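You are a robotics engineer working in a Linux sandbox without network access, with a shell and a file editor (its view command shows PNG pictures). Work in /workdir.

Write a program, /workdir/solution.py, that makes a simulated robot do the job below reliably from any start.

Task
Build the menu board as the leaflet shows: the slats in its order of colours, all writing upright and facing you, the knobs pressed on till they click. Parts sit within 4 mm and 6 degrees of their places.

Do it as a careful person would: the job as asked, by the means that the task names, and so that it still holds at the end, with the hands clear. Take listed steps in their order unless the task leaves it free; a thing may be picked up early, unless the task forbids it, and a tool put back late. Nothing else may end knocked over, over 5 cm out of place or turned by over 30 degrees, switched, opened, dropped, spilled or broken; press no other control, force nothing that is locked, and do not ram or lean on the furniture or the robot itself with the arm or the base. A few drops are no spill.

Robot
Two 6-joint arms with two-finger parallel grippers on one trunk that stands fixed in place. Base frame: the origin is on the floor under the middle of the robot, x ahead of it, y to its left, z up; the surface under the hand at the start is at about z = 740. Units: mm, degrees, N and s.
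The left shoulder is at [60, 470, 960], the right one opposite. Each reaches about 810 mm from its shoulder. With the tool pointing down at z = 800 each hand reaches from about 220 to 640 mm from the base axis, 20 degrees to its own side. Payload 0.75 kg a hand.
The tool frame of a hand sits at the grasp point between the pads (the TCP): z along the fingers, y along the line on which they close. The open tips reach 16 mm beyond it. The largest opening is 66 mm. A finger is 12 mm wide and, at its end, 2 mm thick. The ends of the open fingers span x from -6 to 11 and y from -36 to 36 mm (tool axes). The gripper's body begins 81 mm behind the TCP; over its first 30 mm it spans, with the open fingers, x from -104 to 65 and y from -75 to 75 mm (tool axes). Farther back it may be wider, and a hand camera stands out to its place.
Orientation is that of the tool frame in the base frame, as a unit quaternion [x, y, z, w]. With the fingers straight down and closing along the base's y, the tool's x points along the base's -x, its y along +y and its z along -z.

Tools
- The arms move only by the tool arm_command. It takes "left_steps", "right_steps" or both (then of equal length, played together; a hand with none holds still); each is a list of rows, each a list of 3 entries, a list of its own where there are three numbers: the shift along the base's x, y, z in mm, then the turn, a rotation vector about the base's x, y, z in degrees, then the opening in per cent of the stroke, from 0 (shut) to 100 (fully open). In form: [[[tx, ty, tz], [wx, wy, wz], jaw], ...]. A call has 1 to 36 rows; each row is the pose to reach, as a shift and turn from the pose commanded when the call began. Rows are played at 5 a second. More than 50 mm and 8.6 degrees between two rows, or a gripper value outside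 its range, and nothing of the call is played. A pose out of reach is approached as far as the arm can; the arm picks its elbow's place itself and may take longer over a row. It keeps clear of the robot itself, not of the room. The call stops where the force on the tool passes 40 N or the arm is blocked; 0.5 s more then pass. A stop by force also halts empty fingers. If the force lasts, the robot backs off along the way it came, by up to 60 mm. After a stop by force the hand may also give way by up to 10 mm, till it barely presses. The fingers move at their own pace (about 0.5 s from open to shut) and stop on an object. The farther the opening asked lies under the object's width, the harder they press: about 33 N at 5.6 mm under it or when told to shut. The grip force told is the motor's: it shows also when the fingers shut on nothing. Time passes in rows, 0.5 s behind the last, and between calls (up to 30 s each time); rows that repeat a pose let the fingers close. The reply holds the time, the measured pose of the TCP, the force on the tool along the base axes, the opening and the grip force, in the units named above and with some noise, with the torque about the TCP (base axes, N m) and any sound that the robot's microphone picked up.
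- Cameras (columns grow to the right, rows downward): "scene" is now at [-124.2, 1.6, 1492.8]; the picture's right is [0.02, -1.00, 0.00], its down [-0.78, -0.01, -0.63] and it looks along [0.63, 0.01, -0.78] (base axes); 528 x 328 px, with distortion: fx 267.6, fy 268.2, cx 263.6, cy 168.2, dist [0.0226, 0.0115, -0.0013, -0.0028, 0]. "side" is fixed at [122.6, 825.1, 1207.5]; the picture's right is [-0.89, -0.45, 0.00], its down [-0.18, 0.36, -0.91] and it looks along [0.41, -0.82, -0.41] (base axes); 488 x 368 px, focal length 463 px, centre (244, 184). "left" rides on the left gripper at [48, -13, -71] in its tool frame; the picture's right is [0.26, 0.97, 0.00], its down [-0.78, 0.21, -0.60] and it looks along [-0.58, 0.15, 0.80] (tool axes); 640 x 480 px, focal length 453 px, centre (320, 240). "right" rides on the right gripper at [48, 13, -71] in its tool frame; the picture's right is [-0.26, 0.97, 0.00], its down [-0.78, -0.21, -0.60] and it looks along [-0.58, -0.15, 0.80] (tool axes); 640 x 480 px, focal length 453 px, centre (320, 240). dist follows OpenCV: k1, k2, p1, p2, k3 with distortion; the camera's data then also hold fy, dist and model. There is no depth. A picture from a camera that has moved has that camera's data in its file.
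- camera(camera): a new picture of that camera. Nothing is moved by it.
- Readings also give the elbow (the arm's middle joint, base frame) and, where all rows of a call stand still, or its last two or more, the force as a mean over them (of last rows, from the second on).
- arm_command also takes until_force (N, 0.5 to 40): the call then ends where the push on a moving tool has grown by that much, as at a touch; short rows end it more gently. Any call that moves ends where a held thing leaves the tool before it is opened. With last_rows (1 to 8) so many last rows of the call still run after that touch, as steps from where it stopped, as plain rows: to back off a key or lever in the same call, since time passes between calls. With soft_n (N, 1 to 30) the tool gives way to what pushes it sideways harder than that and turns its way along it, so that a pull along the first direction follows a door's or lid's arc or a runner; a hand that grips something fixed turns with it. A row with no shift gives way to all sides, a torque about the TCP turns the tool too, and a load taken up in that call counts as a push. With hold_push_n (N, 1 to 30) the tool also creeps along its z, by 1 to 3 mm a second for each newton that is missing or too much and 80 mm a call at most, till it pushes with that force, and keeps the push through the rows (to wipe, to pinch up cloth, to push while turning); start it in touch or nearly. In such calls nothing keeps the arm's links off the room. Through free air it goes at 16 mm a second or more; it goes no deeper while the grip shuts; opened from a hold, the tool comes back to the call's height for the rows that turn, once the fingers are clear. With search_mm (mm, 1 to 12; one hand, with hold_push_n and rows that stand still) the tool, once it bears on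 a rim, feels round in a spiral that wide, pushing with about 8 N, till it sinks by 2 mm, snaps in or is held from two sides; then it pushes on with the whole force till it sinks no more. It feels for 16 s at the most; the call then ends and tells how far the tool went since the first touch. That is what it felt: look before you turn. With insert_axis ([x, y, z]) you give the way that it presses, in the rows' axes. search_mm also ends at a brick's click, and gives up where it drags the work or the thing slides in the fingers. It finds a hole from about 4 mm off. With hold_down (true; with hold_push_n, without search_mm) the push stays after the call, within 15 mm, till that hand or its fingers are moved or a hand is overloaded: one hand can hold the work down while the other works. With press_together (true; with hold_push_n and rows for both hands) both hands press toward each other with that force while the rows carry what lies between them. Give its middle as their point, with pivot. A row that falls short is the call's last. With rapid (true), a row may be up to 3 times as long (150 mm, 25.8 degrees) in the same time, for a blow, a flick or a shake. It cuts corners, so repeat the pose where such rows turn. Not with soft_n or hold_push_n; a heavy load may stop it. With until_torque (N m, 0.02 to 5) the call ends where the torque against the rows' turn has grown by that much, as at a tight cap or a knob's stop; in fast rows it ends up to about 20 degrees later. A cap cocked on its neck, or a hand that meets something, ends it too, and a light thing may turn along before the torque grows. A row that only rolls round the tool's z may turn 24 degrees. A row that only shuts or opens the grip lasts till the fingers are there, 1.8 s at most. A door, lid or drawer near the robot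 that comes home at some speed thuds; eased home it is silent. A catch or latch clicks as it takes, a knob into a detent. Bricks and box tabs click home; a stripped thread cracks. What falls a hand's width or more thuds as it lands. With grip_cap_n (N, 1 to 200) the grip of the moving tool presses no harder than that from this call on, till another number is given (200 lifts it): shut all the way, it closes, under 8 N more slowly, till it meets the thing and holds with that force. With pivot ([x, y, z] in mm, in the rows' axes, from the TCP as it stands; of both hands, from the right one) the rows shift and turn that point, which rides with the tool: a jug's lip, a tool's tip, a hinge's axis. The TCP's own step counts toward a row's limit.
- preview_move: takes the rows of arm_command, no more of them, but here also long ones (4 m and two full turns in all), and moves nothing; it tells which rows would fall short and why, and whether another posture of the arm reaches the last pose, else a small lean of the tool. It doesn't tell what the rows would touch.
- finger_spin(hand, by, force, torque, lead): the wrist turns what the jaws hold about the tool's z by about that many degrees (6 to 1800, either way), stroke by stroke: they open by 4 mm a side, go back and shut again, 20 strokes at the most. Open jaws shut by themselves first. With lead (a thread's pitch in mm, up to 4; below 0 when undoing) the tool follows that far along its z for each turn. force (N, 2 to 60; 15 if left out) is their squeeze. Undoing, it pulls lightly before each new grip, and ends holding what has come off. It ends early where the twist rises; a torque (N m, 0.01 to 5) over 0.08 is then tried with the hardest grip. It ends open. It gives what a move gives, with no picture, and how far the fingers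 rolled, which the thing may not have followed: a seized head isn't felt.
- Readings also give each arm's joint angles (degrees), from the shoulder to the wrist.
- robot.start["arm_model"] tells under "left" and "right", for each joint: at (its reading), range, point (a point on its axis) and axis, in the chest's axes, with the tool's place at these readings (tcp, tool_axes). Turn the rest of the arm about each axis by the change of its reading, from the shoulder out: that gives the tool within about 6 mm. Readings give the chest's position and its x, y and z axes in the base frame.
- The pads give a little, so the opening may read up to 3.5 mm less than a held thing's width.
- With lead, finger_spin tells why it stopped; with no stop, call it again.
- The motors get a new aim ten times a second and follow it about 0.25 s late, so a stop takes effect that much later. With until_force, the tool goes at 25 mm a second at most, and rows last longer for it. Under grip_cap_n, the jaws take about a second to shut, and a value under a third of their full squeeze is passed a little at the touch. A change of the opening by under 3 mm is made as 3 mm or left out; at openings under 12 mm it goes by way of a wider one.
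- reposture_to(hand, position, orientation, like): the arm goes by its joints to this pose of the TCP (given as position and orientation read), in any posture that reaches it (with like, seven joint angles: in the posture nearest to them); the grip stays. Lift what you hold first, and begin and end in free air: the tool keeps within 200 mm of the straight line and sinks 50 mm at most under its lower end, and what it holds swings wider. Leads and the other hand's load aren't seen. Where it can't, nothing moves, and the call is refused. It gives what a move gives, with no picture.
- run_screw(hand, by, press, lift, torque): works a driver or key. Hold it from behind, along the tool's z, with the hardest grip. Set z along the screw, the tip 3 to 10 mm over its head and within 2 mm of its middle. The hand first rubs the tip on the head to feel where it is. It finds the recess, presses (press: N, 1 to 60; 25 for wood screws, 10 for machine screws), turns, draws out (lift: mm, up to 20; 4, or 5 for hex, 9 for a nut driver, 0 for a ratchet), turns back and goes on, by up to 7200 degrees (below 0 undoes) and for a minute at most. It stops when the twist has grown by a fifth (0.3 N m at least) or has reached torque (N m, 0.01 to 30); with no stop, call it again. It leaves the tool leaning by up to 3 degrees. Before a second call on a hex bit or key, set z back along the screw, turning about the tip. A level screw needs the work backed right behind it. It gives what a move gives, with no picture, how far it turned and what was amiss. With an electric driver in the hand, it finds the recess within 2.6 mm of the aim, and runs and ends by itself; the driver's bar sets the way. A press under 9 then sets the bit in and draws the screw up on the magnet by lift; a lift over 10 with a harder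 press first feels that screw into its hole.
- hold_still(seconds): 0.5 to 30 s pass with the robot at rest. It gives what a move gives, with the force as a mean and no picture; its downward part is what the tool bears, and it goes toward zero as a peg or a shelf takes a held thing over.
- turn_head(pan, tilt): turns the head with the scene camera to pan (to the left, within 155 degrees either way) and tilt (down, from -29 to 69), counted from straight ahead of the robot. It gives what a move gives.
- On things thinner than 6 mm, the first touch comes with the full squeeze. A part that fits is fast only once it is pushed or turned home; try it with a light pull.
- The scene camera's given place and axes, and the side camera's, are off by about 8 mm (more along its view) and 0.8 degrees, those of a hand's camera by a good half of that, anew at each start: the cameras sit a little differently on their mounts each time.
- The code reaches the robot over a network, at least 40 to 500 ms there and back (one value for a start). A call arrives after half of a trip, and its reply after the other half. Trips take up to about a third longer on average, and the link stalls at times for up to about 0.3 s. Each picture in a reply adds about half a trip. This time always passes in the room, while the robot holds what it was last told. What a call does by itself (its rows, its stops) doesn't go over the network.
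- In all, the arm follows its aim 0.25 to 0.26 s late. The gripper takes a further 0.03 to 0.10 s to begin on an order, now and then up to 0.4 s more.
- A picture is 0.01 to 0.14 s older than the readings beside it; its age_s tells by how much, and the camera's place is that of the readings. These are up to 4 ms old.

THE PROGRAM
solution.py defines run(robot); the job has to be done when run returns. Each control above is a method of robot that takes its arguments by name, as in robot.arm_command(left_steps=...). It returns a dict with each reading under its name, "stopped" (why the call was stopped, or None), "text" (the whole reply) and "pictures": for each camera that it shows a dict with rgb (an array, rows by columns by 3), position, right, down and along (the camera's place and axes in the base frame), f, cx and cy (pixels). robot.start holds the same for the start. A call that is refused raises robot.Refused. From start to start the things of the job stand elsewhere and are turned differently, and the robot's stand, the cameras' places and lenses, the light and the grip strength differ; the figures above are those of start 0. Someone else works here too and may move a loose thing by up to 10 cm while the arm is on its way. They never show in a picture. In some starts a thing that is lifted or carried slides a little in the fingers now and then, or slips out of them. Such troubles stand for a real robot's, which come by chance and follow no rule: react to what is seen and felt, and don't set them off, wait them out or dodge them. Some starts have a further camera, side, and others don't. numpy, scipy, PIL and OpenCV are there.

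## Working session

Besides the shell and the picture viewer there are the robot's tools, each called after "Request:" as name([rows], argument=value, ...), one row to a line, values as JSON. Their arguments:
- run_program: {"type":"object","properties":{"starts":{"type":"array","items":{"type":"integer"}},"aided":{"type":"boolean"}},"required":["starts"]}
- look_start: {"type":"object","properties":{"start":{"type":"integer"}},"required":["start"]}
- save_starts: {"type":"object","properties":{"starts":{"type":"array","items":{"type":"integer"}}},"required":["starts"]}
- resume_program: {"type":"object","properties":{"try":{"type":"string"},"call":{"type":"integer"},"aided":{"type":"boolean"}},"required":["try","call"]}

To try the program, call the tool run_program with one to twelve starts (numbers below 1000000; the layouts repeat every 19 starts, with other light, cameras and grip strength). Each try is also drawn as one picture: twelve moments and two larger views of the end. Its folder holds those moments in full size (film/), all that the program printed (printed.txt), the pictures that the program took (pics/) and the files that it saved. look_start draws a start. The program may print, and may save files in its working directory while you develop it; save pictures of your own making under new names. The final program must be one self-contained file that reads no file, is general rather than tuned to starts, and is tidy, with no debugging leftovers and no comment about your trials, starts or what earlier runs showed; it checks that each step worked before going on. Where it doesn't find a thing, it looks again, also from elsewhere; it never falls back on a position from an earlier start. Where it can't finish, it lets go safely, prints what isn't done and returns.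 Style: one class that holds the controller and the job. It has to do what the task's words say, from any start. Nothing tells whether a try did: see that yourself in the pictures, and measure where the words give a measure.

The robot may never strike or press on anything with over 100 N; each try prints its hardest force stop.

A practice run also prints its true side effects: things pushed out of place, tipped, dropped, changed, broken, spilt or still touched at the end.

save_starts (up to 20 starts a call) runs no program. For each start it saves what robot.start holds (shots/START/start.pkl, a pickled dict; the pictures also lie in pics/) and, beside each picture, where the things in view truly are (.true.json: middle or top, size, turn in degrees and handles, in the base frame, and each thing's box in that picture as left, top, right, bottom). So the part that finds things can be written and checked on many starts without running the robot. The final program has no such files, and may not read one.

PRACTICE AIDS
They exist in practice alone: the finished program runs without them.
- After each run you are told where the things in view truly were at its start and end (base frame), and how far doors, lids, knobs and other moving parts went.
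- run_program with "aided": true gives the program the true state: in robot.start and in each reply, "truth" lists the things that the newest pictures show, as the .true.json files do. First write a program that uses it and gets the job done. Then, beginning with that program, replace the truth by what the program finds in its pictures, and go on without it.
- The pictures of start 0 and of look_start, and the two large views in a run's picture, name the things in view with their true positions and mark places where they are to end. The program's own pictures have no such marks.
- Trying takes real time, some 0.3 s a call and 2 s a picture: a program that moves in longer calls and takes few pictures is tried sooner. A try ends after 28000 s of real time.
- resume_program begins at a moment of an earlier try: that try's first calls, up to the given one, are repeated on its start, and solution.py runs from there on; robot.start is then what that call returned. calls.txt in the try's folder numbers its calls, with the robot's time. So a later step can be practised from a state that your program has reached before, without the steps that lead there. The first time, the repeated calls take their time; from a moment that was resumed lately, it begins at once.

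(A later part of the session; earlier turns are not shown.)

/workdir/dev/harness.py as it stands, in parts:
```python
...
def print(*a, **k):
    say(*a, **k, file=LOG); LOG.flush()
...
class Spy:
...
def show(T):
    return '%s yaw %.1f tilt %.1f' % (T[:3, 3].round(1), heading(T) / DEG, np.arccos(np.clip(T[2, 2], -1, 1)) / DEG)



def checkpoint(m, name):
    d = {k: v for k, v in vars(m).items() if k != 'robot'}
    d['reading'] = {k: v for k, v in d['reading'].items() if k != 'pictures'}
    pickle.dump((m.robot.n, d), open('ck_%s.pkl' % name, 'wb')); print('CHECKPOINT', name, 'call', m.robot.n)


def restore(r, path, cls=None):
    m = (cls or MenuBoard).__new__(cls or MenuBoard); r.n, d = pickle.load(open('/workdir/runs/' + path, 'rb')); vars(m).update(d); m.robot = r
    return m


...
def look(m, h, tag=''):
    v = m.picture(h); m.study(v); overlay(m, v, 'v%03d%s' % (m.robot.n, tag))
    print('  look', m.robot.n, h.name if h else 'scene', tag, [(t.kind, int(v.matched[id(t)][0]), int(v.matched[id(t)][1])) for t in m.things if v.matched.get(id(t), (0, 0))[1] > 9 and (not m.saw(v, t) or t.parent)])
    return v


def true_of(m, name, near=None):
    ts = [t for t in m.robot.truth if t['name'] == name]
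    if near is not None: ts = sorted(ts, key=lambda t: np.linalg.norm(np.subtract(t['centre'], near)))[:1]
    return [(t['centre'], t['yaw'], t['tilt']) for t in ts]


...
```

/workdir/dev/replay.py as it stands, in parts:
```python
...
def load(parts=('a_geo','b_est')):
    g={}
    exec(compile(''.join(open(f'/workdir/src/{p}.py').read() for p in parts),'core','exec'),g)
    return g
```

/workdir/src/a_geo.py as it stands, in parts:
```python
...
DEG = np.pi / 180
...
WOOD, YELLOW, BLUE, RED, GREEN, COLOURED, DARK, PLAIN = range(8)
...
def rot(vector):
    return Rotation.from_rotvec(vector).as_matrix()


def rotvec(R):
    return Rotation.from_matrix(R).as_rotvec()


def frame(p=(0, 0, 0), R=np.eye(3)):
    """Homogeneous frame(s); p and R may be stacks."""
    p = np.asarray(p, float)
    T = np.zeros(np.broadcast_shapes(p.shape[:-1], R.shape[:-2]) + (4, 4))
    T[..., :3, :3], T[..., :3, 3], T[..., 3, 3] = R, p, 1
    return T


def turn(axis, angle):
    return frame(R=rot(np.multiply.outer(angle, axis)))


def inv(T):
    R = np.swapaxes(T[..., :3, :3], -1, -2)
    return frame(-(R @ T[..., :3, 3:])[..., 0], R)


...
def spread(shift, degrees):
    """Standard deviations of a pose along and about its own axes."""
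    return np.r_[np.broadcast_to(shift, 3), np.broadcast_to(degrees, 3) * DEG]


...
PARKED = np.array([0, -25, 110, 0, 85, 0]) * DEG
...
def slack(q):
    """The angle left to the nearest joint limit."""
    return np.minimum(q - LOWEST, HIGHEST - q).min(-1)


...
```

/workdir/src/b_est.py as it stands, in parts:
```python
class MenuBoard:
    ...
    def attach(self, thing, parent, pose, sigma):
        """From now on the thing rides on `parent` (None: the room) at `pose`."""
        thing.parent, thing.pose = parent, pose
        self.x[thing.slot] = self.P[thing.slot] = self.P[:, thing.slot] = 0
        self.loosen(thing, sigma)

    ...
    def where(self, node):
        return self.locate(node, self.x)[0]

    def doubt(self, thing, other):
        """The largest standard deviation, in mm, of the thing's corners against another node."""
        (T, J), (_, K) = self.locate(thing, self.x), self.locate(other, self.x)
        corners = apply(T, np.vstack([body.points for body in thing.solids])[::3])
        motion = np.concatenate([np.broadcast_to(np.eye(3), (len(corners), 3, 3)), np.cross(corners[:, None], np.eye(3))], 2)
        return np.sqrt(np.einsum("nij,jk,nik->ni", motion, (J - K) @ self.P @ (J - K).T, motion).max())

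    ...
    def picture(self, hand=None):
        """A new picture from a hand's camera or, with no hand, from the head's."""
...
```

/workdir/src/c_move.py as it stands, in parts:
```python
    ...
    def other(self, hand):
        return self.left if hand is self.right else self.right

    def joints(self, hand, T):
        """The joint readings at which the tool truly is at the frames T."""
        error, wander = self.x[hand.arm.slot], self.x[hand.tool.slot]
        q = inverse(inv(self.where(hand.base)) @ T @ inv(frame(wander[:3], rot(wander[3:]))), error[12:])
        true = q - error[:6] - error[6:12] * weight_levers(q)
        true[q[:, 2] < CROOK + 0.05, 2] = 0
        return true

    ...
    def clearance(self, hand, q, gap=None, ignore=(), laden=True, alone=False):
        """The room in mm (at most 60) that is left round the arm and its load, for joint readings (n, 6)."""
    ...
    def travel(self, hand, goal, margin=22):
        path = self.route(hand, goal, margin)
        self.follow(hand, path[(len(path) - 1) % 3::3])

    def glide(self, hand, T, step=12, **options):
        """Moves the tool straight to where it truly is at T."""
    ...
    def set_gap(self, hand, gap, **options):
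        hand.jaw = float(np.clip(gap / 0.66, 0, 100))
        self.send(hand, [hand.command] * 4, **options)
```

```bash
cd /workdir; cat src/c_move.py; cat dev/harness.py; cat dev/e2.py; cat dev/build.py
```

```text
    # ------------------------------------------------------------ planning

    def other(self, hand):
        return self.left if hand is self.right else self.right

    def joints(self, hand, T):
        """The joint readings at which the tool truly is at the frames T."""
        error, wander = self.x[hand.arm.slot], self.x[hand.tool.slot]
        q = inverse(inv(self.where(hand.base)) @ T @ inv(frame(wander[:3], rot(wander[3:]))), error[12:])
        true = q - error[:6] - error[6:12] * weight_levers(q)
        true[q[:, 2] < CROOK + 0.05, 2] = 0
        return true

    def arm_balls(self, hand, q, gap=None):
        """Balls round the gripper, the forearm and the upper arm, for joint readings (n, 6)."""
        error, base = self.x[hand.arm.slot], self.where(hand.base)
        tool, points, _ = forward(q + error[:6] + error[6:12] * weight_levers(q + error[:6]), error[12:])
        shoulder, elbow, wrist = np.moveaxis(apply(base, points[:, 1:4]), 1, 0)
        links = np.concatenate([np.linspace(shoulder, elbow, 6, axis=1), np.linspace(elbow, wrist, 9, axis=1)], 1)
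        gripper = carried(base @ tool, gripper_balls(hand.gap if gap is None else gap, hand.side))
        return np.concatenate([gripper, np.pad(links, ((0, 0), (0, 0), (0, 1)), constant_values=42)], 1)

    def clearance(self, hand, q, gap=None, ignore=(), laden=True, alone=False):
        """The room in mm (at most 60) that is left round the arm and its load, for joint readings (n, 6)."""
        balls = self.arm_balls(hand, q, gap)
        own = np.linalg.norm(balls[:, :-15, None, :3] - balls[:, None, -9:-2, :3], axis=-1) - balls[:, :-15, None, 3]
        room = np.where(own.min((1, 2)) < 32, -1.0, 60.0)
        if hand.load and laden:
            error = self.x[hand.arm.slot]
            tool = self.where(hand.base) @ forward(q + error[:6] + error[6:12] * weight_levers(q + error[:6]), error[12:])[0]
            balls = np.concatenate([carried(tool @ inv(self.where(hand.tool)) @ self.where(hand.load), thing_balls(hand.load.solids)), balls], 1)
        centres, radii = balls[:, :-15, :3], balls[0, :-15, 3]
        stand = np.maximum(centres[..., 0] - self.STAND[0], centres[..., 2] - self.STAND[1])
        room = np.minimum(room, (np.minimum(stand, np.minimum(centres[..., 2] - TABLE, centres[..., 1] - self.WALL)) - radii).min(1))
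        centres, radii = balls[..., :3].reshape(-1, 3), balls[..., 3].ravel()
        gaps = np.full(len(radii), 60.0)
        for thing in self.things:
            if thing is not hand.load and not any(thing is other for other in ignore):
                T = self.where(thing)
                local = (centres - T[:3, 3]) @ T[:3, :3]
                corners = np.vstack([body.points for body in thing.solids])
                near = np.flatnonzero((np.maximum(corners.min(0) - local, local - corners.max(0)).max(1) - radii < gaps))
                for body in thing.solids if len(near) else ():
                    outside = np.abs(local[near] - body.middle) - body.half
                    distance = np.linalg.norm(np.maximum(outside, 0), axis=1) + np.minimum(outside.max(1), 0)
                    gaps[near] = np.minimum(gaps[near], distance - radii[near])
        if not alone:
            theirs = self.arm_balls(self.other(hand), self.other(hand).q[None])[0]
            theirs, big = theirs[theirs[:, 3] > 7], radii > 7
            gaps[big] = np.minimum(gaps[big], (cdist(centres[big], theirs[:, :3]) - theirs[:, 3]).min(1) - radii[big] - 35)
        return np.minimum(room, gaps.reshape(len(q), -1).min(1))

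    STAND, WALL = (175.0, 840.0), -635.0

    def route(self, hand, goal, margin):
        """Joint readings on a free way to `goal`. Near its ends the way may be as narrow as they are."""
        ends = np.array([hand.q, goal])
        narrow = self.clearance(hand, ends) - 2

        def free(q):
            away = cdist(q * SWEEP, ends * SWEEP)
            return (self.clearance(hand, q) >= np.minimum((narrow + 0.12 * away).min(1), margin)) & ((slack(q) > 0) | (away.min(1) < 60))

        def line(a, b):
            return np.linspace(a, b, int(np.linalg.norm((b - a) * SWEEP) / 16) + 2)

        if free(line(*ends)).all():
            return line(*ends)[1:]
        tools = hand.shoulder @ forward(ends)[0]
        for count in (60, 250):
            raised = [inverse(inv(hand.shoulder) @ frame(height * Z) @ tools) for height in (25, 50, 90, 150, 220)]
            scattered = ends[0] + self.random.uniform(-0.1, 1.1, (count, 1)) * (ends[1] - ends[0]) + self.random.normal(
                (0, -0.25, 0, 0, 0, 0), np.array([0.2, 0.25, 0.3, 0.25, 0.3, 0.3]) * (count / 60) ** 0.4, (count, 6))
            nodes = np.vstack(raised + [scattered])
            nodes = np.vstack([ends, nodes[free(nodes)]])
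            cost, checked = cdist(nodes * SWEEP, nodes * SWEEP) ** 1.05 + 15, {}
            while len(checked) < 2 * count:
                distance, before = dijkstra(cost, indices=0, return_predecessors=True)
                if np.isinf(distance[1]):
                    break
                way = [1]
                while way[0]:
                    way.insert(0, before[way[0]])
                for a, b in zip(way, way[1:]):
                    if (a, b) not in checked:
                        checked[a, b] = free(line(nodes[a], nodes[b])).all()
                    if not checked[a, b]:
                        cost[a, b] = cost[b, a] = 0
                        break
                else:
                    return np.vstack([line(nodes[a], nodes[b])[1:] for a, b in zip(way, way[1:])])
        raise Failed(f"the {hand.name} arm finds no free way")

    def viewpoints(self, hand, points, distance, margin, unlike=(), low=25):
        """Joint readings from which the hand's camera sees the points well, best first, apart from the `unlike` ones."""
        n = 5000
        bearing, rise = self.random.uniform(-np.pi, np.pi, n), np.arcsin(self.random.uniform(np.sin(low * DEG), 1, n))
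        R = rot(np.outer(bearing, Z)) @ rot(np.outer(np.pi / 2 + rise, Y)) @ rot(np.outer(self.random.uniform(-np.pi, np.pi, n), Z))
        far = distance * self.random.uniform(0.9, 1.4, n)
        cameras = frame(points.mean(0) - far[:, None] * (R @ (0, -0.2, 0.98)), R)
        mount = inv(self.where(hand.tool)) @ self.where(hand.camera)
        q = self.joints(hand, cameras @ inv(mount))
        q, cameras, far = (value[slack(q) > 4 * DEG] for value in (q, cameras, far))
        local = apply(inv(cameras), points)
        fingers = carried(inv(mount), gripper_balls(hand.gap, hand.side))
        shown = (np.abs(local[..., :2]) < local[..., 2:] * (0.64, 0.47)).all(-1) & ~behind_balls(0 * Z, local, fingers[fingers[:, 2] > 25] + (0, 0, 0, 1))
        cost = 0.5 * far / distance + np.linalg.norm((q - hand.q) * SWEEP, axis=1) / 4000
        for earlier in unlike:
            cost += np.exp(-np.linalg.norm(q - earlier, axis=1) ** 2 / (45 * DEG) ** 2)
        best = np.argsort(cost - 2 * shown.mean(1))[:150]
        best = best[self.clearance(hand, q[best]) > margin][:50] if len(best) else best
        placed = [(body, self.where(thing)) for thing in self.things for body in thing.solids]
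        theirs = self.arm_balls(self.other(hand), self.other(hand).q[None])[0]
        for k in best:
            eye = cameras[k, :3, 3]
            shown[k] &= (cast(eye, points - eye, placed)[0] > 1 - 25 / far[k]) & ~behind_balls(eye, points, theirs, 100)
        return q[sorted((k for k in best if shown[k].any()), key=lambda k: cost[k] - 2 * shown[k].mean())]

    # ------------------------------------------------------------ moving

    def take_reading(self, reply):
        self.reading = reply
        for hand in self.hands:
            self.moved_to(hand, self.read_joints(hand))
            hand.gap = reply[hand.name + "_finger_gap"]

    def send(self, hand, frames, **options):
        """Plays commanded tool frames, one to a row."""
        rows = [hand.command]
        for T in frames:
            distance, angle = apart(rows[-1], T)
            rows += list(between(rows[-1], T, np.linspace(0, 1, int(max(distance / 45, angle / (8 * DEG))) + 2)[1:]))
        for first in range(1, len(rows), 36):
            steps = [[(T - hand.command)[:3, 3].tolist(), (rotvec(T[:3, :3] @ hand.command[:3, :3].T) / DEG).tolist(), hand.jaw] for T in rows[first:first + 36]]
            self.take_reading(self.robot.arm_command(**{hand.name + "_steps": steps}, **options))
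            hand.command = rows[first + len(steps) - 1]
            if self.reading["stopped"]:
                hand.command = self.read_pose(hand)
                raise Failed(f"the {hand.name} arm was stopped: {self.reading['stopped']}")

    def drag_terms(self, q, way):
        """Each joint trails its command by an offset, by friction against its way, and by its sag."""
        return np.stack([np.ones(6), way, weight_levers(q[None])[0]], 1)

    def follow(self, hand, path, learn=True, rest=1):
        """Moves through the joint readings `path`, commanding each joint ahead by what it trails."""
        commands, last, driven = [], hand.q, np.zeros(6, bool)
        for q in path:
            moving = np.abs(q - last) > 0.05 * DEG
            hand.way, last, driven = np.where(moving, np.sign(q - last), hand.way), np.where(moving, q, last), driven | moving
            commands.append(last + (self.drag_terms(q, hand.way) * hand.drag).sum(1))
        self.send(hand, hand.shoulder @ forward(np.array(commands + commands[-1:] * rest))[0])
        if learn:
            for j, terms in enumerate(self.drag_terms(hand.q, hand.way)):
                doubt = hand.drag_doubt[j]
                doubt += np.diag(np.square([0.05, 0.03, 0.02]))
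                gain = doubt @ terms / (terms @ doubt @ terms + (0.1 if driven[j] else 0.3) ** 2)
                hand.drag[j] += gain * np.clip(last[j] - hand.q[j], -2 * DEG, 2 * DEG)
                doubt -= np.outer(gain, terms @ doubt)

    def travel(self, hand, goal, margin=22):
        path = self.route(hand, goal, margin)
        self.follow(hand, path[(len(path) - 1) % 3::3])

    def glide(self, hand, T, step=12, **options):
        """Moves the tool straight to where it truly is at T."""
        now = self.where(hand.tool)
        distance, angle = apart(now, T)
        path = self.joints(hand, between(now, T, np.linspace(0, 1, int(max(distance, 200 * angle) / step) + 2)[1:]))
        if slack(path).min() < -3 * DEG:
            raise Failed(f"the {hand.name} arm can't reach")
        self.follow(hand, path, **options)

    def set_gap(self, hand, gap, **options):
        hand.jaw = float(np.clip(gap / 0.66, 0, 100))
        self.send(hand, [hand.command] * 4, **options)



# ================================================================= development harness
import json, pickle, time, sys, os
LOG = open('log.txt', 'w') if __name__ != 'offline' else sys.stdout
say = print
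def print(*a, **k):
    say(*a, **k, file=LOG); LOG.flush()
np.set_printoptions(precision=2, suppress=True, linewidth=200)


class Spy:
    def __init__(self, robot):
        self._r = robot; self.start = robot.start; self.Refused = robot.Refused; self.n = 0; self.truth = {}; self.last = robot.start

    def __getattr__(self, name):
        f = getattr(self._r, name)
        def call(**k):
            self.n += 1
            r = f(**k)
            if name != 'camera': self.last = r
            if r.get('truth') is not None and name == 'camera': self.truth = r['truth']
            extra = [l for l in r['text'].split('\n') if not l.startswith(('t:', 'left_', 'right_', 'chest', 'head pan', 'truth')) and l.strip() and 'allow a turn' not in l and 'every row is' not in l]
            if extra and name != 'camera': print('   [%d %s]' % (self.n, name), ' | '.join(extra)[:400])
            return r
        return call


def overlay(m, view, name):
    im = cv2.resize(np.uint8(view.rgb[:, :, ::-1]), None, fx=1 if view.hand else 2, fy=1 if view.hand else 2, interpolation=cv2.INTER_CUBIC)
    k = 1 if view.hand else 2
    things = m.things + [view.hand.tool] * bool(view.hand)
    e = m.expected_edges(view, things, m.x)
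    if len(e.owner):
        px = project(view, e.points)[0]; off = edge_offsets(view, e, px, np.full(len(px), 3.))
        for p, o in zip(px, off):
            q = ((p + .5) * k - .5) * 16
            cv2.circle(im, (int(q[0]), int(q[1])), 18, (0, 0, 255) if np.isnan(o) else (0, 255, 0) if abs(o) < 1.2 else (255, 0, 255), -1, cv2.LINE_AA, 4)
    cv2.imwrite(name + '.jpg', im)


def from_truth(m, things):
    by = {}
    for t in things: by.setdefault(t['name'], []).append(t)
    T = lambda t: frame(t['centre'], rot(t['yaw'] * DEG * Z))
    flat = spread((3, 3, 0.1), (0.05, 0.05, 1.5))
    m.foot = m.add('foot', None, T(by['menu board foot'][0]), flat); m.rail = m.add('rail', None, T(by['top rail'][0]), flat)
    m.knobs = [m.add('knob', None, T(t), flat) for t in by['post knob']]
    m.posts = [m.add('post', None, T(t), flat) for t in by['grooved post']]
    m.slats = {(n, c): m.add(n, None, T(t), spread((3, 3, 0.2), (0.7, 0.1, 1.5)), c) for n in ('dish', 'price') for t, c in zip(by[n + ' slat'], (YELLOW, BLUE, RED, GREEN))}
    for n, k in (('dish rack', 'dish slat'), ('price rack', 'price slat'), ('post rack', 'grooved post')):
        c = np.mean([t['centre'] for t in by[k]], 0); c[2] = 740
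        m.add(n, None, frame(c, rot(by[k][0]['yaw'] * DEG * Z)), flat)


def show(T):
    return '%s yaw %.1f tilt %.1f' % (T[:3, 3].round(1), heading(T) / DEG, np.arccos(np.clip(T[2, 2], -1, 1)) / DEG)



def checkpoint(m, name):
    d = {k: v for k, v in vars(m).items() if k != 'robot'}
    d['reading'] = {k: v for k, v in d['reading'].items() if k != 'pictures'}
    pickle.dump((m.robot.n, d), open('ck_%s.pkl' % name, 'wb')); print('CHECKPOINT', name, 'call', m.robot.n)


def restore(r, path, cls=None):
    m = (cls or MenuBoard).__new__(cls or MenuBoard); r.n, d = pickle.load(open('/workdir/runs/' + path, 'rb')); vars(m).update(d); m.robot = r
    return m


def corners(m, t):
    p = np.vstack([b.points for b in t.solids]); return apply(m.where(t), np.array(list(itertools.product(*zip(p.min(0), p.max(0))))))


def look(m, h, tag=''):
    v = m.picture(h); m.study(v); overlay(m, v, 'v%03d%s' % (m.robot.n, tag))
    print('  look', m.robot.n, h.name if h else 'scene', tag, [(t.kind, int(v.matched[id(t)][0]), int(v.matched[id(t)][1])) for t in m.things if v.matched.get(id(t), (0, 0))[1] > 9 and (not m.saw(v, t) or t.parent)])
    return v


def true_of(m, name, near=None):
    ts = [t for t in m.robot.truth if t['name'] == name]
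    if near is not None: ts = sorted(ts, key=lambda t: np.linalg.norm(np.subtract(t['centre'], near)))[:1]
    return [(t['centre'], t['yaw'], t['tilt']) for t in ts]


def calibrate(m, n=6):
    for h in m.hands:
        T = frame(m.read_pose(h)[:3, 3] + 20 * Z, m.read_pose(h)[:3, :3])
        m.take_reading(m.robot.reposture_to(hand=h.name, position=T[:3, 3].tolist(), orientation=Rotation.from_matrix(T[:3, :3]).as_quat().tolist())); h.command = T
        v = m.picture(h); m.match(v, [h.tool])
    for h in m.hands: m.travel(h, PARKED, 40)
    for h in m.hands:
        seen = []
        near = [t for t in m.things if t.kind in (('dish rack', 'foot', 'rail') if h is m.left else ('price rack', 'post rack', 'foot'))]
        for i in range(n):
            Q = m.viewpoints(h, corners(m, near[i % 3]), 330 if i < 3 else 250, 50 if i < 3 else 30, seen, 45)
            m.travel(h, Q[0], 45 if i < 3 else 25); seen.append(Q[0])
            v = m.picture(h)
            if i < 2: m.match(v, [h.tool])
            m.study(v)
        m.travel(h, PARKED)
DOWN=rot(np.pi*Y)
def grip_at(point,yaw,lean,pad=(3,0,10)):
    return frame(point,rot(yaw*DEG*Z)@rot(lean*DEG*Y)@DOWN)@frame(-np.array(pad))
def err(m,h,G,part=None):
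    W=m.where(part or h.tool);return (W-G)[:3,3],rotvec(W[:3,:3]@G[:3,:3].T)/DEG
def foot_test(m):
    r=m.robot;f=m.foot;F=m.where(f)
    best=[]
    for h in m.hands:
        for end in(-1,1):
            for yaw in(90,-90):
                for lean in(0,-8,8):
                    G=grip_at((end*140.35,0,6.5),yaw,lean,(3.6,0,17.5));q=m.joints(h,(F@G)[None])
                    if slack(q)[0]>3*DEG: best.append((abs(lean)+abs(q[0,5])/3-q[0,2]*5,h.name,G))
    _,h,G=min(best,key=lambda b:b[0]);h=getattr(m,h);print(h.name,show(F@G))
    m.travel(h,m.joints(h,(frame(50*Z)@F@G)[None])[0]);look(m,h,'hover')
    m.set_gap(h,27)
    for dz in(30,18,13):
        T=frame(dz*Z)@m.where(f)@G;m.glide(h,T);print(dz,err(m,h,T))
    look(m,h,'low')
    for dz in(6,0):
        T=frame(dz*Z)@m.where(f)@G;m.glide(h,T,learn=False);print(dz,err(m,h,T),r.last[h.name+'_ft_force'])
    m.set_gap(h,0);print('gap',h.gap,r.last[h.name+'_grasp_force'],err(m,h,T));look(m,h,'shut')
    checkpoint(m,'pinched')
    m.attach(f,h.tool,inv(m.where(h.tool))@m.where(f),spread(1,1));F=m.where(f);G=inv(F)@m.where(h.tool)
    for d,a in(((-50,0),0),((-100,0),0),((-140,0),0),((-140,0),15),((-140,0),30),((-140,0),45),((-140,0),20),((-140,0),-10),((-140,0),-35)):
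        goal=frame((*d,0))@F@turn(Z,a*DEG);T=goal@G
        try: m.glide(h,T,step=8,learn=False)
        except Failed as e: print(e);continue
        m.picture();print(d,a,'want',show(goal),'true',true_of(m,'menu board foot'),'tool err',err(m,h,T),'gap',h.gap,r.last[h.name+'_ft_force'],r.last[h.name+'_wrist_torque'])
        m.loosen(f,spread((2,8,0.5),(0.5,0.3,4)));look(m,h,'drag');print('     est',show(m.where(f)))
def post_test(m):
    r=m.robot;h=m.right;p=m.posts[1];goal=m.where(m.foot)@frame((124,0,88))
    best=[]
    for yaw in(0,180):
        for lean in range(-50,51,10):
            G=grip_at((0,0,32),yaw,lean)
            for k,sym in enumerate((0,np.pi)):
                T=np.array([frame(dz*Z)@A@G for A in(m.where(p),goal@turn(Z,sym)) for dz in(0,50)]);q=m.joints(h,T)
                if slack(q).min()>4*DEG:
                    c=m.clearance(h,q,44,[p]).min()
                    if c>5: best.append((abs(lean)-min(c,15)-q[:,2].min()*20,yaw,lean,sym))
    print(sorted(best)[:5]);_,yaw,lean,sym=min(best);G=grip_at((0,0,32),yaw,lean)
    m.set_gap(h,44)
    m.travel(h,m.joints(h,(frame(90*Z)@m.where(p)@G)[None])[0],15);look(m,h,'hover')
    for dz in(30,8,0):
        T=frame(dz*Z)@m.where(p)@G;m.glide(h,T);print(dz,err(m,h,T))
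    look(m,h,'open');m.set_gap(h,0);print('gap',h.gap,r.last['right_grasp_force'],err(m,h,T))
    m.attach(p,h.tool,inv(m.where(h.tool))@m.where(p),spread(1,1));h.load=p;print('in hand',show(inv(G)),show(p.pose))
    for dz in(10,25,50):
        m.glide(h,frame(dz*Z)@T,learn=False);print(dz,err(m,h,frame(dz*Z)@T),r.last['right_ft_force'])
    look(m,h,'lifted');print(m.x[p.slot]/spread(1,1),m.doubt(p,h.tool))
    def tool_for(dz): return frame(dz*Z)@m.where(m.foot)@frame((124,0,88))@turn(Z,sym)@inv(m.where(p))@m.where(h.tool)
    m.travel(h,m.joints(h,tool_for(45)[None])[0],15);look(m,h,'over');print(m.x[p.slot]/spread(1,1),m.doubt(p,m.foot))
    seen=[]
    for d in(130,130,200):
        Q=m.viewpoints(m.left,apply(m.where(p),[(0,0,-93),(0,0,-60),(0,0,-118),(20,20,-100),(-20,-20,-100)]),d,20,seen,8);seen.append(Q[0]);m.travel(m.left,Q[0]);look(m,m.left,'viewer');print(m.x[p.slot]/spread(1,1),m.doubt(p,m.foot))
    checkpoint(m,'post_over')
    for dz in(32,26,23,23,18,12,6,0,-4):
        T=tool_for(dz);m.glide(h,T,learn=dz>21);e=(m.where(p)@frame((0,0,-93))-m.where(m.foot)@frame((124,0,-5)))[:3,3];print(dz,'tip',e,err(m,h,T),r.last['right_ft_force'])
        if dz in(23,12,-4): m.picture(m.left)
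    look(m,m.left,'in');m.set_gap(h,44);m.glide(h,frame(90*Z)@m.where(h.tool));m.picture(m.left);m.picture();print(true_of(m,'grooved post'),true_of(m,'menu board foot'))
def run(robot):
    r=Spy(robot);m=MenuBoard(r);from_truth(m,robot.start['truth'])
    calibrate(m);checkpoint(m,'cal')
    (foot_test if m.where(m.foot)[0,3]>500 else post_test)(m)
import sys,glob
parts=sorted(glob.glob('/workdir/src/[a-y]_*.py'))
s=''.join(open(p).read() for p in parts)
if len(sys.argv)>1: s+=open('/workdir/dev/harness.py').read()+open(sys.argv[1]).read()
else: s+=open('/workdir/src/z_run.py').read()
compile(s,'solution.py','exec')
open('/workdir/solution.py','w').write(s)
print(len(s.split('\n')),'lines')
```

View /workdir/start0/pics/000_scene.png

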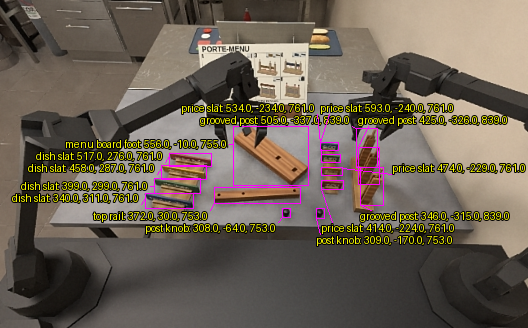

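```bash
cd /workdir; ls runs/002_start0/pics runs/007_start14 | head -80; cat runs/007_start14/log.txt | tail -30; python3 -c "
import json;d=json.load(open('shots/0/pics/000_scene.true.json'))
print(json.dumps(d)[:1500])" 2>&1 | head; ls shots/0 shots/0/pics; cat dev/replay.py dev/sheet.py
```

```text
runs/002_start0/pics:
000_left.json
000_left.png
000_right.json
000_right.png
000_scene.json
000_scene.png
000_side.json
000_side.png
003_left.json
003_left.png
005_left.json
005_left.png
008_left.json
008_left.png
010_left.json
010_left.png
012_left.json
012_left.png

runs/007_start14:
calls.txt
ck_cal.pkl
film
film.png
log.txt
pics
printed.txt
solution.py
v036hover.jpg
v040open.jpg
v045lifted.jpg
v047over.jpg
CHECKPOINT cal call 33
[(np.float64(-34.85020263578879), 0, 0, 0), (np.float64(-34.76081577010049), 180, 0, 3.141592653589793), (np.float64(-34.24714908269212), 0, 0, 3.141592653589793), (np.float64(-34.15776221700382), 180, 0, 0), (np.float64(-28.28300443553241), 0, 10, 0)]
  look 36 right hover []
30 (array([-0.96,  2.11, -0.28]), array([ 0.46, -0.1 , -0.43]))
8 (array([ 0.26, -0.35,  0.14]), array([-0.12,  0.16, -0.04]))
0 (array([ 0.45, -0.78, -0.53]), array([-0.09,  0.05,  0.12]))
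  look 40 right open []
gap 22.7 33.0 (array([-0.2 , -0.57, -0.79]), array([ 0.24,  0.19, -0.  ]))
in hand [ 3. -0. 42.] yaw 180.0 tilt 180.0 [ 3.4  0.4 41.1] yaw -179.8 tilt 179.7
10 (array([-1.05, -0.31, -1.55]), array([-0.18,  0.55,  0.04])) [-0.5, -1.1, -3.6]
25 (array([-1.45, -0.42, -2.23]), array([-0.26,  0.6 ,  0.11])) [0.2, 0.5, -3.8]
50 (array([-0.67, -0.01, -2.18]), array([-0.29,  0.5 ,  0.22])) [0.2, -0.6, -2.9]
  look 45 right lifted [('post', 114, 130)]
[ 0.14 -0.06  0.45  0.18 -0.39 -0.31] 1.0000047788970994
  look 47 right over [('post', 76, 96)]
[ 0.13 -0.04  0.46  0.18 -0.33 -0.28] 0.6697471517267485
{"time_s": 0.0, "things": [{"name": "menu board foot", "centre": [556.0, -10.0, 755.0], "size": [300.0, 90.0, 30.0], "yaw": -134.0, "tilt": 0, "foot_top_z": [740.0, 770.0], "box": [233, 126, 308, 185]}, {"name": "grooved post", "centre": [346.0, -315.0, 839.0], "size": [24.0, 24.0, 186.0], "yaw": -98.0, "tilt": 0, "foot_top_z": [746.0, 932.0], "box": [360, 167, 383, 205]}, {"name": "grooved post", "centre": [425.0, -326.0, 839.0], "size": [24.0, 24.0, 186.0], "yaw": -98.0, "tilt": 0, "foot_top_z": [746.0, 932.0], "box": [358, 147, 379, 184]}, {"name": "grooved post", "centre": [505.0, -337.0, 839.0], "size": [24.0, 24.0, 186.0], "yaw": -98.0, "tilt": 0, "foot_top_z": [746.0, 932.0], "box": [356, 128, 377, 167]}, {"name": "dish slat", "centre": [458.0, 287.0, 761.0], "size": [155.0, 6.0, 32.0], "yaw": -101.0, "tilt": 0, "foot_top_z": [745.0, 777.0], "box": [161, 165, 206, 179]}, {"name": "dish slat", "centre": [340.0, 311.0, 761.0], "size": [155.0, 6.0, 32.0], "yaw": -101.0, "tilt": 0, "foot_top_z": [745.0, 777.0], "box": [145, 193, 193, 208]}, {"name": "dish slat", "centre": [517.0, 276.0, 761.0], "size": [155.0, 6.0, 32.0], "yaw": -101.0, "tilt": 0, "foot_top_z":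 [745.0, 777.0], "box": [169, 153, 211, 166]}, {"name": "dish slat", "centre": [399.0, 299.0, 761.0], "size": [155.0, 6.0, 32.0], "yaw": -101.0, "tilt": 0, "foot_top_z": [745.0, 777.0], "box": [154, 178, 200, 193]}, {"name": "price slat", "centre": [474.0, -229.0, 761.0], "size": [65.0, 6.0, 32.0], "yaw": -95.0, "til
shots/0:
pics
start.pkl

shots/0/pics:
000_left.json
000_left.png
000_left.true.json
000_right.json
000_right.png
000_right.true.json
000_scene.json
000_scene.png
000_scene.true.json
000_side.json
000_side.png
000_side.true.json
import sys,pickle,time
sys.path.insert(0,'/workdir/dev')
def load(parts=('a_geo','b_est')):
    g={}
    exec(compile(''.join(open(f'/workdir/src/{p}.py').read() for p in parts),'core','exec'),g)
    return g
import cv2, numpy as np, sys
def sheet(files, out, cols=3, scale=1.0, labels=None):
    ims=[]
    for i,f in enumerate(files):
        im=cv2.imread(f) if isinstance(f,str) else f
        if im is None: continue
        im=cv2.resize(im,None,fx=scale,fy=scale,interpolation=cv2.INTER_CUBIC if scale>1 else cv2.INTER_AREA)
        t=labels[i] if labels else (f if isinstance(f,str) else str(i))
        cv2.putText(im,t[-40:],(4,14),0,0.45,(0,255,255),1)
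        ims.append(im)
    h=max(i.shape[0] for i in ims); w=max(i.shape[1] for i in ims)
    rows=(len(ims)+cols-1)//cols
    S=np.zeros((rows*h,cols*w,3),np.uint8)
    for k,im in enumerate(ims):
        S[k//cols*h:k//cols*h+im.shape[0],k%cols*w:k%cols*w+im.shape[1]]=im
    cv2.imwrite(out,S)
if __name__=='__main__':
    sheet(sys.argv[4:],sys.argv[1],int(sys.argv[2]),float(sys.argv[3]))
```

```bash
cd /workdir; cat > dev/e3lib.py <<'EOF'
DOWN=rot(np.pi*Y)
def grip_at(point,yaw,lean,pad=(3,0,10)):
    return frame(point,rot(yaw*DEG*Z)@rot(lean*DEG*Y)@DOWN)@frame(-np.array(pad))
def err(m,h,G,part=None):
    W=m.where(part or h.tool);return (W-G)[:3,3],rotvec(W[:3,:3]@G[:3,:3].T)/DEG
def force(m,h): return m.robot.last[h.name+'_ft_force']
GR={'post':(32,44,(0,180)),'dish':(5,24,(0,180)),'price':(5,24,(0,180)),'rail':(2,48,(0,180)),'knob':(3,42,range(0,360,20))}
def choose(m,t,goals,lift,high,ignore=()):
    z,gap,yaws=GR[t.kind];best=[]
    for h in m.hands:
        for yaw in yaws:
            for lean in range(-50,51,10):
                G=grip_at((0,0,z),yaw,lean)
                for k,goal in enumerate(goals):
                    T=np.array([A@G for A in(m.where(t),frame(lift*Z)@m.where(t),goal,frame(high*Z)@goal)]);q=m.joints(h,T)
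                    if slack(q).min()>4*DEG: best.append((abs(lean)*.6-min(q[:,2].min(),1)*30+np.abs(q[:,5]).max(),h.name,yaw,lean,k,q))
    best.sort(key=lambda b:b[0]);out=[]
    for c,hn,yaw,lean,k,q in best[:60]:
        cl=m.clearance(getattr(m,hn),q,gap,[t,*ignore],alone=True).min()
        if cl>1.5: out.append((round(c-min(cl,10),1),hn,yaw,lean,k,round(cl,1)))
    print('choose',t.kind,len(best),sorted(out)[:3]);_,hn,yaw,lean,k,_=min(out)
    return getattr(m,hn),grip_at((0,0,z),yaw,lean),k
def pick(m,h,t,G,hover,lift):
    o=m.other(h)
    if np.abs(o.q-PARKED).max()>.1: m.travel(o,PARKED)
    m.set_gap(h,GR[t.kind][1])
    m.travel(h,m.joints(h,(frame((hover+25)*Z)@m.where(t)@G)[None])[0],15);m.glide(h,frame(hover*Z)@m.where(t)@G);look(m,h,'hover')
    for dz in(hover/2,6,0):
        T=frame(dz*Z)@m.where(t)@G;m.glide(h,T);print(dz,err(m,h,T))
    m.set_gap(h,0);print('gap',h.gap,m.robot.last[h.name+'_grasp_force'],err(m,h,T))
    m.attach(t,h.tool,inv(m.where(h.tool))@m.where(t),spread(1,1.5));h.load=t
    m.glide(h,frame(lift*Z)@T,learn=False);print('lifted',err(m,h,frame(lift*Z)@T),force(m,h))
    look(m,h,'lifted');print(m.x[t.slot]/spread(1,1),m.doubt(t,h.tool))
def tool_for(m,h,local,dz): return frame(dz*Z)@m.where(m.foot)@local@inv(m.where(h.load))@m.where(h.tool)
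def put(m,h,t,local,entry,lows,name,tip=0):
    m.travel(h,m.joints(h,tool_for(m,h,local,entry+35)[None])[0],15);m.glide(h,tool_for(m,h,local,entry+18));look(m,h,'over');print(m.x[t.slot]/spread(1,1),m.doubt(t,m.foot))
    for dz in(entry+9,entry+3,*lows):
        T=tool_for(m,h,local,dz);m.glide(h,T,learn=dz>entry);e=(m.where(t)@frame(tip*Z)-m.where(m.foot)@local@frame((tip+dz)*Z))[:3,3];print(dz,'tip',e,err(m,h,T)[1],force(m,h))
        if dz==entry+3:
            look(m,h,'entry');print('   est',show(m.where(t)),'true',true_of(m,name,m.where(t)[:3,3]),'foot',show(m.where(m.foot)),true_of(m,'menu board foot'))
def release(m,h,t,local,name,up=70):
    look(m,h,'in');m.set_gap(h,GR[t.kind][1]);h.load=None;m.attach(t,m.foot,local,spread(.5,.4))
    m.glide(h,frame(up*Z)@m.where(h.tool),learn=False);look(m,h,'after');m.picture();print('   est',show(m.where(t)),'true',true_of(m,name,m.where(t)[:3,3]),'foot',true_of(m,'menu board foot'))
def do_post(m,t,x):
    L=[frame((x,0,88))@turn(Z,a) for a in(0,np.pi)];h,G,k=choose(m,t,[m.where(m.foot)@l for l in L],45,55)
    pick(m,h,t,G,70,45);put(m,h,t,L[k],20,(14,6,0,-4),'grooved post',-93);release(m,h,t,L[k],'grooved post',90)
def do_slat(m,t,level):
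    x=-39.5 if t.kind=='dish' else 84.5;L=frame((x,0,31+32*level));entry=160-L[2,3];low=max(0,(100 if t.kind=='dish' else 125)-L[2,3])
    h,G,k=choose(m,t,[frame(low*Z)@m.where(m.foot)@L],40,entry-low+70)
    pick(m,h,t,G,40,45);put(m,h,t,L,entry+37,(entry+20,entry+10,entry+3,entry-8,entry-20,low),t.kind+' slat');release(m,h,t,L,t.kind+' slat',entry-low+50)
EOF
cat > dev/e3.py <<'EOF'
exec(open('/workdir/dev/e3lib.py').read())
def run(robot):
    r=Spy(robot);m=restore(r,'007_start14/ck_cal.pkl')
    for t,x in zip(m.posts,(-124,45,124)): do_post(m,t,x)
    checkpoint(m,'posts')
    for level,c in enumerate((YELLOW,BLUE,RED,GREEN)):
        for k in('dish','price'): do_slat(m,m.slats[k,c],level)
        checkpoint(m,'level%d'%level)
EOF
python3 dev/build.py dev/e3.py
```

```text
871 lines
```

Request:
resume_program(try="007_start14", call=33, aided=true)

```text
start 14: the program crashed; ended at 325 s after 132 calls; force stops 0; side effects: none; picture: runs/008_start14/film.png
truly, at the start (base frame, mm): menu board foot middle [442.0, -4.0, 755.0], turned -95.0 degrees; grooved post middle [274.0, -356.0, 839.0], turned -88.0 degrees; grooved post middle [354.0, -352.0, 839.0], turned -88.0 degrees; grooved post middle [434.0, -349.0, 839.0], turned -88.0 degrees; dish slat middle [377.0, 276.0, 761.0], turned -73.0 degrees; dish slat middle [263.0, 241.0, 761.0], turned -73.0 degrees; dish slat middle [435.0, 293.0, 761.0], turned -73.0 degrees; dish slat middle [320.0, 258.0, 761.0], turned -73.0 degrees; price slat middle [380.0, -242.0, 761.0], turned -82.0 degrees; price slat middle [499.0, -226.0, 761.0], turned -82.0 degrees; price slat middle [321.0, -250.0, 761.0], turned -82.0 degrees; price slat middle [440.0, -234.0, 761.0], turned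 -82.0 degrees; top rail middle [238.0, -58.0, 753.0], turned 80.0 degrees; post knob middle [379.0, -456.0, 753.0], turned -68.0 degrees; post knob middle [345.0, -103.0, 753.0], turned -130.0 degrees; post knob middle [289.0, -486.0, 753.0], turned -34.0 degrees
truly, at the end (base frame, mm): menu board foot middle [442.0, -4.0, 755.0], turned -95.0 degrees; grooved post middle [454.0, 125.0, 844.0], turned -95.0 degrees; grooved post middle [445.0, 29.0, 810.0], turned -95.0 degrees; grooved post middle [355.0, -47.0, 752.0], turned -170.0 degrees; dish slat middle [548.0, 27.0, 743.0], turned -99.0 degrees; dish slat middle [263.0, 241.0, 761.0], turned -73.0 degrees; dish slat middle [434.0, 294.0, 761.0], turned -73.0 degrees; dish slat middle [320.0, 258.0, 761.0], turned -73.0 degrees; price slat middle [434.0, -92.0, 786.0], turned -95.0 degrees; price slat middle [499.0, -226.0, 761.0], turned -82.0 degrees; price slat middle [320.0, -250.0, 761.0], turned -82.0 degrees; price slat middle [439.0, -234.0, 761.0], turned -82.0 degrees; top rail middle [238.0, -58.0, 753.0], turned 80.0 degrees; post knob middle [379.0, -456.0, 753.0], turned -68.0 degrees; post knob middle [312.0, -115.0, 753.0], turned -124.0 degrees; post knob middle [289.0, -486.0, 753.0], turned -34.0 degrees
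Traceback (most recent call last):
  File "solution.py", line 869, in run
    for k in('dish','price'): do_slat(m,m.slats[k,c],level)
                              ~~~~~~~^^^^^^^^^^^^^^^^^^^^^^
  File "<string>", line 49, in do_slat
  File "<string>", line 21, in choose
ValueError: min() iterable argument is empty
```

```bash
cd /workdir; cut -c1-230 runs/008_start14/log.txt | grep -v '^\(35\|6\|20\)[.0]* (array' | head -120
```

```text
choose post 4 [(np.float64(0.1), 'right', 0, 50, 0, np.float64(27.4)), (np.float64(0.1), 'right', 180, 50, 1, np.float64(27.1)), (np.float64(1.9), 'right', 180, -50, 0, np.float64(27.9))]
  look 37 right hover []
0 (array([ 0.5 , -0.69,  0.12]), array([-0.01,  0.1 , -0.19]))
gap 22.7 32.9 (array([ 0.71, -0.85, -0.1 ]), array([ 0.12, -0.05, -0.27]))
lifted (array([-0.7 , -0.71, -1.39]), array([ 0.09, -0.01,  0.54])) [0.3, -0.1, -3.6]
  look 43 right lifted [('post', 93, 103)]
[ 0.22  0.74  0.57 -0.29  0.36  0.05] 0.8162479147030047
  look 46 right over [('post', 62, 74)]
[ 0.2   0.72  0.61 -0.33  0.44  0.08] 0.7958844532689917
29 tip [0.7  2.69 3.04] [ 0.58 -0.07  0.18] [-4.6, -5.6, 0.4]
23 tip [ 0.09 -0.84 -0.76] [-0.16  0.11 -0.17] [1.5, 0.5, 1.1]
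  look 49 right entry [('post', 62, 73)]
   est [454.1 118.6 865.2] yaw -95.3 tilt 0.1 true [([454.0, 117.0, 864.0], -95.0, 1)] foot [442.6  -3.6 755.1] yaw -95.2 tilt 0.0 [([442.0, -4.0, 755.0], -95.0, 0)]
14 tip [-0.38  2.05  1.64] [ 0.18 -0.13  0.23] [0.3, 0.9, 1.9]
6 tip [0.25 1.98 1.65] [ 0.24 -0.19  0.05] [-0.3, -0.6, 1.8]
0 tip [0.25 1.81 1.87] [ 0.19 -0.16 -0.07] [-0.3, 1.9, 2.5]
-4 tip [0.41 2.31 4.82] [ 0.43 -0.14  0.01] [-4.9, -4.6, 3.2]
  look 54 right in [('post', 67, 82)]
  look 57 right after [('post', 37, 37)]
   est [454.1 119.7 843.7] yaw -95.2 tilt 0.0 true [([454.0, 119.0, 843.0], -95.0, 0)] foot [([442.0, -4.0, 755.0], -95.0, 0)]
choose post 24 [(np.float64(-29.0), 'right', 180, -10, 0, np.float64(11.9)), (np.float64(-28.7), 'right', 0, 10, 0, np.float64(11.5)), (np.float64(-28.7), 'right', 180, 10, 1, np.float64(11.8))]
  look 63 right hover [('post', 18, 18), ('dish', 10, 18), ('dish', 6, 12), ('price', 9, 10)]
0 (array([-0.07, -0.03, -0.94]), array([-0.03,  0.08, -0.36]))
gap 22.7 32.6 (array([-0.19, -0.32, -1.16]), array([-0.11,  0.15, -0.28]))
lifted (array([2.39, 0.16, 2.27]), array([-0.02, -0.31, -0.28])) [1.7, 0.8, -3.0]
  look 69 right lifted [('post', 91, 99), ('price', 9, 10)]
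[-0.91 -0.39  0.3   0.17  0.19 -0.46] 0.8870340417692288
  look 72 right over [('post', 26, 26), ('post', 61, 72)]
[-0.9  -0.42  0.26  0.14  0.26 -0.38] 0.9120538074830998
29 tip [ 0.53 -0.05 -0.23] [-0.02 -0.09 -0.01] [0.0, 0.5, 2.5]
23 tip [ 0.48 -0.22 -0.2 ] [ 0.06 -0.01 -0.15] [0.0, -0.4, 1.1]
  look 75 right entry [('post', 19, 19), ('post', 53, 70)]
   est [438.8 -49.6 864.8] yaw -95.3 tilt 0.1 true [([438.0, -50.0, 865.0], -95.0, 0)] foot [442.6  -3.6 755.1] yaw -95.2 tilt 0.0 [([442.0, -4.0, 755.0], -95.0, 0)]
14 tip [2.33 4.06 6.21] [ 0.74 -0.47 -0.03] [1.7, 1.0, 9.8]
6 tip [ 3.82  8.61 13.72] [ 1.34 -1.19  0.36] [0.1, 0.6, 11.5]
0 tip [ 4.02 11.01 19.62] [ 1.74 -1.3   0.49] [-2.7, -0.6, 14.4]
-4 tip [ 5.1  13.49 23.48] [ 2.36 -1.62  0.01] [-0.3, 3.1, 18.6]
  look 80 right in [('post', 24, 25), ('post', 33, 70)]
  look 83 right after [('post', 55, 64)]
   est [438.5 -48.5 843.1] yaw -95.2 tilt 0.1 true [([445.0, 28.0, 811.0], -95.0, 66)] foot [([442.0, -4.0, 755.0], -95.0, 0)]
choose post 32 [(np.float64(-38.7), 'right', 180, 0, 0, np.float64(32.1)), (np.float64(-38.2), 'right', 0, 0, 1, np.float64(32.1)), (np.float64(-37.6), 'right', 0, 0, 0, np.float64(19.6))]
  look 88 right hover [('dish rack', 9, 10)]
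0 (array([ 0.16, -0.55,  0.97]), array([ 0.  , -0.13, -0.13]))
gap 22.7 32.7 (array([-0.76, -0.77, -0.23]), array([-0.01, -0.15,  0.26]))
lifted (array([1.43, 0.41, 1.45]), array([ 0.26, -0.34,  0.17])) [-0.4, -0.4, -3.5]
  look 94 right lifted [('post', 75, 86)]
[-0.47 -0.94  0.58  0.45  0.04 -0.07] 0.8585199636562942
  look 97 right over [('post', 12, 12), ('post', 53, 74)]
[-0.44 -0.98  0.54  0.43 -0.   -0.05] 0.7421378077505427
29 tip [-0.36  0.6  -1.31] [0.04 0.09 0.46] [4.9, 5.3, 0.2]
23 tip [ 0.77 -2.06 -1.21] [-0.23 -0.29 -0.25] [0.3, 1.0, 1.4]
  look 100 right entry [('post', 50, 62)]
   est [ 432.  -129.3  864.4] yaw -95.3 tilt 0.2 true [([431.0, -130.0, 864.0], -95.0, 0)] foot [442.6  -3.6 755.1] yaw -95.2 tilt 0.1 [([442.0, -4.0, 755.0], -95.0, 0)]
14 tip [ 2.25 -0.57  6.11] [ 0.02 -0.39 -0.17] [-0.3, 0.1, 11.6]
6 tip [ 4.54  4.81 14.06] [ 0.96 -1.1  -0.06] [0.9, 0.4, 17.2]
0 tip [ 5.86 10.1  20.03] [ 1.75 -1.47 -0.01] [-1.0, 2.8, 20.5]
-4 tip [ 6.55 12.36 23.85] [ 2.23 -1.68  0.05] [-2.0, 2.8, 23.1]
  look 105 right in [('post', 28, 75)]
  look 108 right after [('post', 35, 38)]
   est [ 431.3 -127.2  843. ] yaw -95.2 tilt 0.1 true [([355.0, -47.0, 752.0], -170.0, 90)] foot [([442.0, -4.0, 755.0], -95.0, 0)]
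CHECKPOINT posts call 109
choose dish 9 [(np.float64(-13.7), 'left', 180, 20, 0, np.float64(3.2)), (np.float64(-9.4), 'left', 180, 10, 0, np.float64(3.4))]
  look 114 left hover []
0 (array([ 0.69, -0.58,  0.67]), array([-0.05, -0.27, -0.01]))
gap 4.9 33.2 (array([ 0.38, -0.68,  0.47]), array([-0.05, -0.27, -0.01]))
lifted (array([-2.56,  0.31, -2.66]), array([0.18, 0.53, 0.13])) [0.1, -0.7, -3.4]
  look 120 left lifted [('dish', 62, 63)]
[-0.    1.47 -0.2  -0.22 -0.15  0.09] 2.128016299229896
  look 123 left over [('dish', 55, 63)]
[-0.01  1.49 -0.2  -0.13 -0.29  0.06] 2.0937776682421245
175.0 tip [ 0.11 -0.13  1.26] [-0.15 -0.09 -0.01] [1.0, -1.1, 2.5]
169.0 tip [0.1  0.3  0.82] [ 0.07 -0.08 -0.41] [0.2, 0.7, 1.2]
  look 126 left entry [('dish', 54, 63)]
   est [445.9  36.1 955.7] yaw -95.5 tilt 0.2 true [([445.0, 36.0, 954.0], -95.0, 1)] foot [442.5  -3.6 755.2] yaw -95.2 tilt 0.1 [([442.0, -4.0, 755.0], -95.0, 0)]
149.0 tip [ 0.17 -0.57  1.13] [-0.34  0.11 -0.04] [0.3, -1.4, 2.5]
139.0 tip [ 0.05  0.26 -1.54] [-0.09  0.06  0.17] [0.2, -1.1, 0.5]
132.0 tip [0.31 0.21 1.36] [-0.26 -0.12  0.06] [0.7, -1.1, 1.1]
121.0 tip [0.34 0.66 0.48] [ 0.08 -0.13  0.  ] [0.1, -0.6, 1.3]
109.0 tip [-0.38 -0.66  0.99] [-0.25  0.21  0.05] [1.1, -0.7, 1.3]
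69.0 tip [-0.01 -0.93  4.35] [-0.58 -0.13 -0.04] [0.7, 0.7, 4.6]
  look 133 left in [('dish', 50, 63)]
  look 136 left after [('post', 17, 31), ('dish', 0, 80)]
   est [446.1  35.7 786.2] yaw -95.2 tilt 0.1 true [([548.0, 27.0, 743.0], -99.0, 90)] foot [([442.0, -4.0, 755.0], -95.0, 0)]
choose price 12 [(np.float64(-24.2), 'right', 0, 10, 0, np.float64(3.2)), (np.float64(-23.8), 'right', 180, -10, 0, np.float64(3.1)), (np.float64(-22.2), 'right', 0, 0, 0, np.float64(3.7))]
  look 142 right hover []
0 (array([-0.61,  0.03, -0.44]), array([-0.05,  0.17, -0.03]))
gap 4.9 33.6 (array([ 0.85,  0.65, -0.42]), array([ 0.12, -0.14, -0.16]))
lifted (array([-0.48,  0.66, -1.37]), array([0.26, 0.2 , 0.21])) [-0.4, -0.5, -2.7]
  look 148 right lifted [('price', 90, 96)]
[-0.97  1.33  0.46  0.09 -0.46  0.1 ] 0.6565379408333843
  look 151 right over [('knob', 0, 19), ('price', 80, 96)]
[-0.91  1.3   0.4   0.12 -0.49  0.01] 0.5525596926624582
175.0 tip [0.49 0.5  0.29] [-0.14 -0.02 -0.05] [6.2, 4.6, 1.7]
169.0 tip [-0.68  1.37  0.69] [0.02 0.07 0.37] [5.1, 5.1, 0.0]
  look 154 right entry [('knob', 0, 21), ('price', 84, 98), ('price rack', 8, 15)]
   est [433.8 -87.  955.7] yaw -95.0 tilt 0.2 true [([433.0, -88.0, 955.0], -95.0, 1)] foot [442.6  -3.6 755.1] yaw -95.2 tilt 0.1 [([442.0, -4.0, 755.0], -95.0, 0)]
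149.0 tip [-0.7   0.1   0.34] [ 0.3  -0.3  -0.06] [-0.1, 1.2, 2.0]
139.0 tip [-0.46  0.38  1.09] [ 0.37 -0.24 -0.14] [0.1, 0.7, 1.2]
132.0 tip [-0.15 -0.23  1.71] [ 0.28 -0.32 -0.21] [0.4, 0.8, 1.9]
121.0 tip [ 0.02 -0.7   1.33] [ 0.26 -0.34 -0.32] [-0.4, 1.0, 0.6]
109.0 tip [ 0.81 -0.78  1.15] [ 0.24 -0.34 -0.58] [-0.6, 0.2, 1.4]
94.0 tip [0.09 0.25 1.87] [ 0.16  0.   -0.24] [0.5, 0.8, 2.1]
  look 161 right in [('knob', 0, 28), ('post', 11, 13), ('post', 0, 10), ('price', 84, 98)]
   [162 arm_command] heard: thud
  look 164 right after [('knob', 0, 20), ('post', 3, 17), ('price', 34, 39)]
   est [434.2 -87.7 786. ] yaw -95.1 tilt 0.7 true [([434.0, -92.0, 786.0], -95.0, 0)] foot [([442.0, -4.0, 755.0], -95.0, 0)]
CHECKPOINT level0 call 165
choose dish 0 []
```

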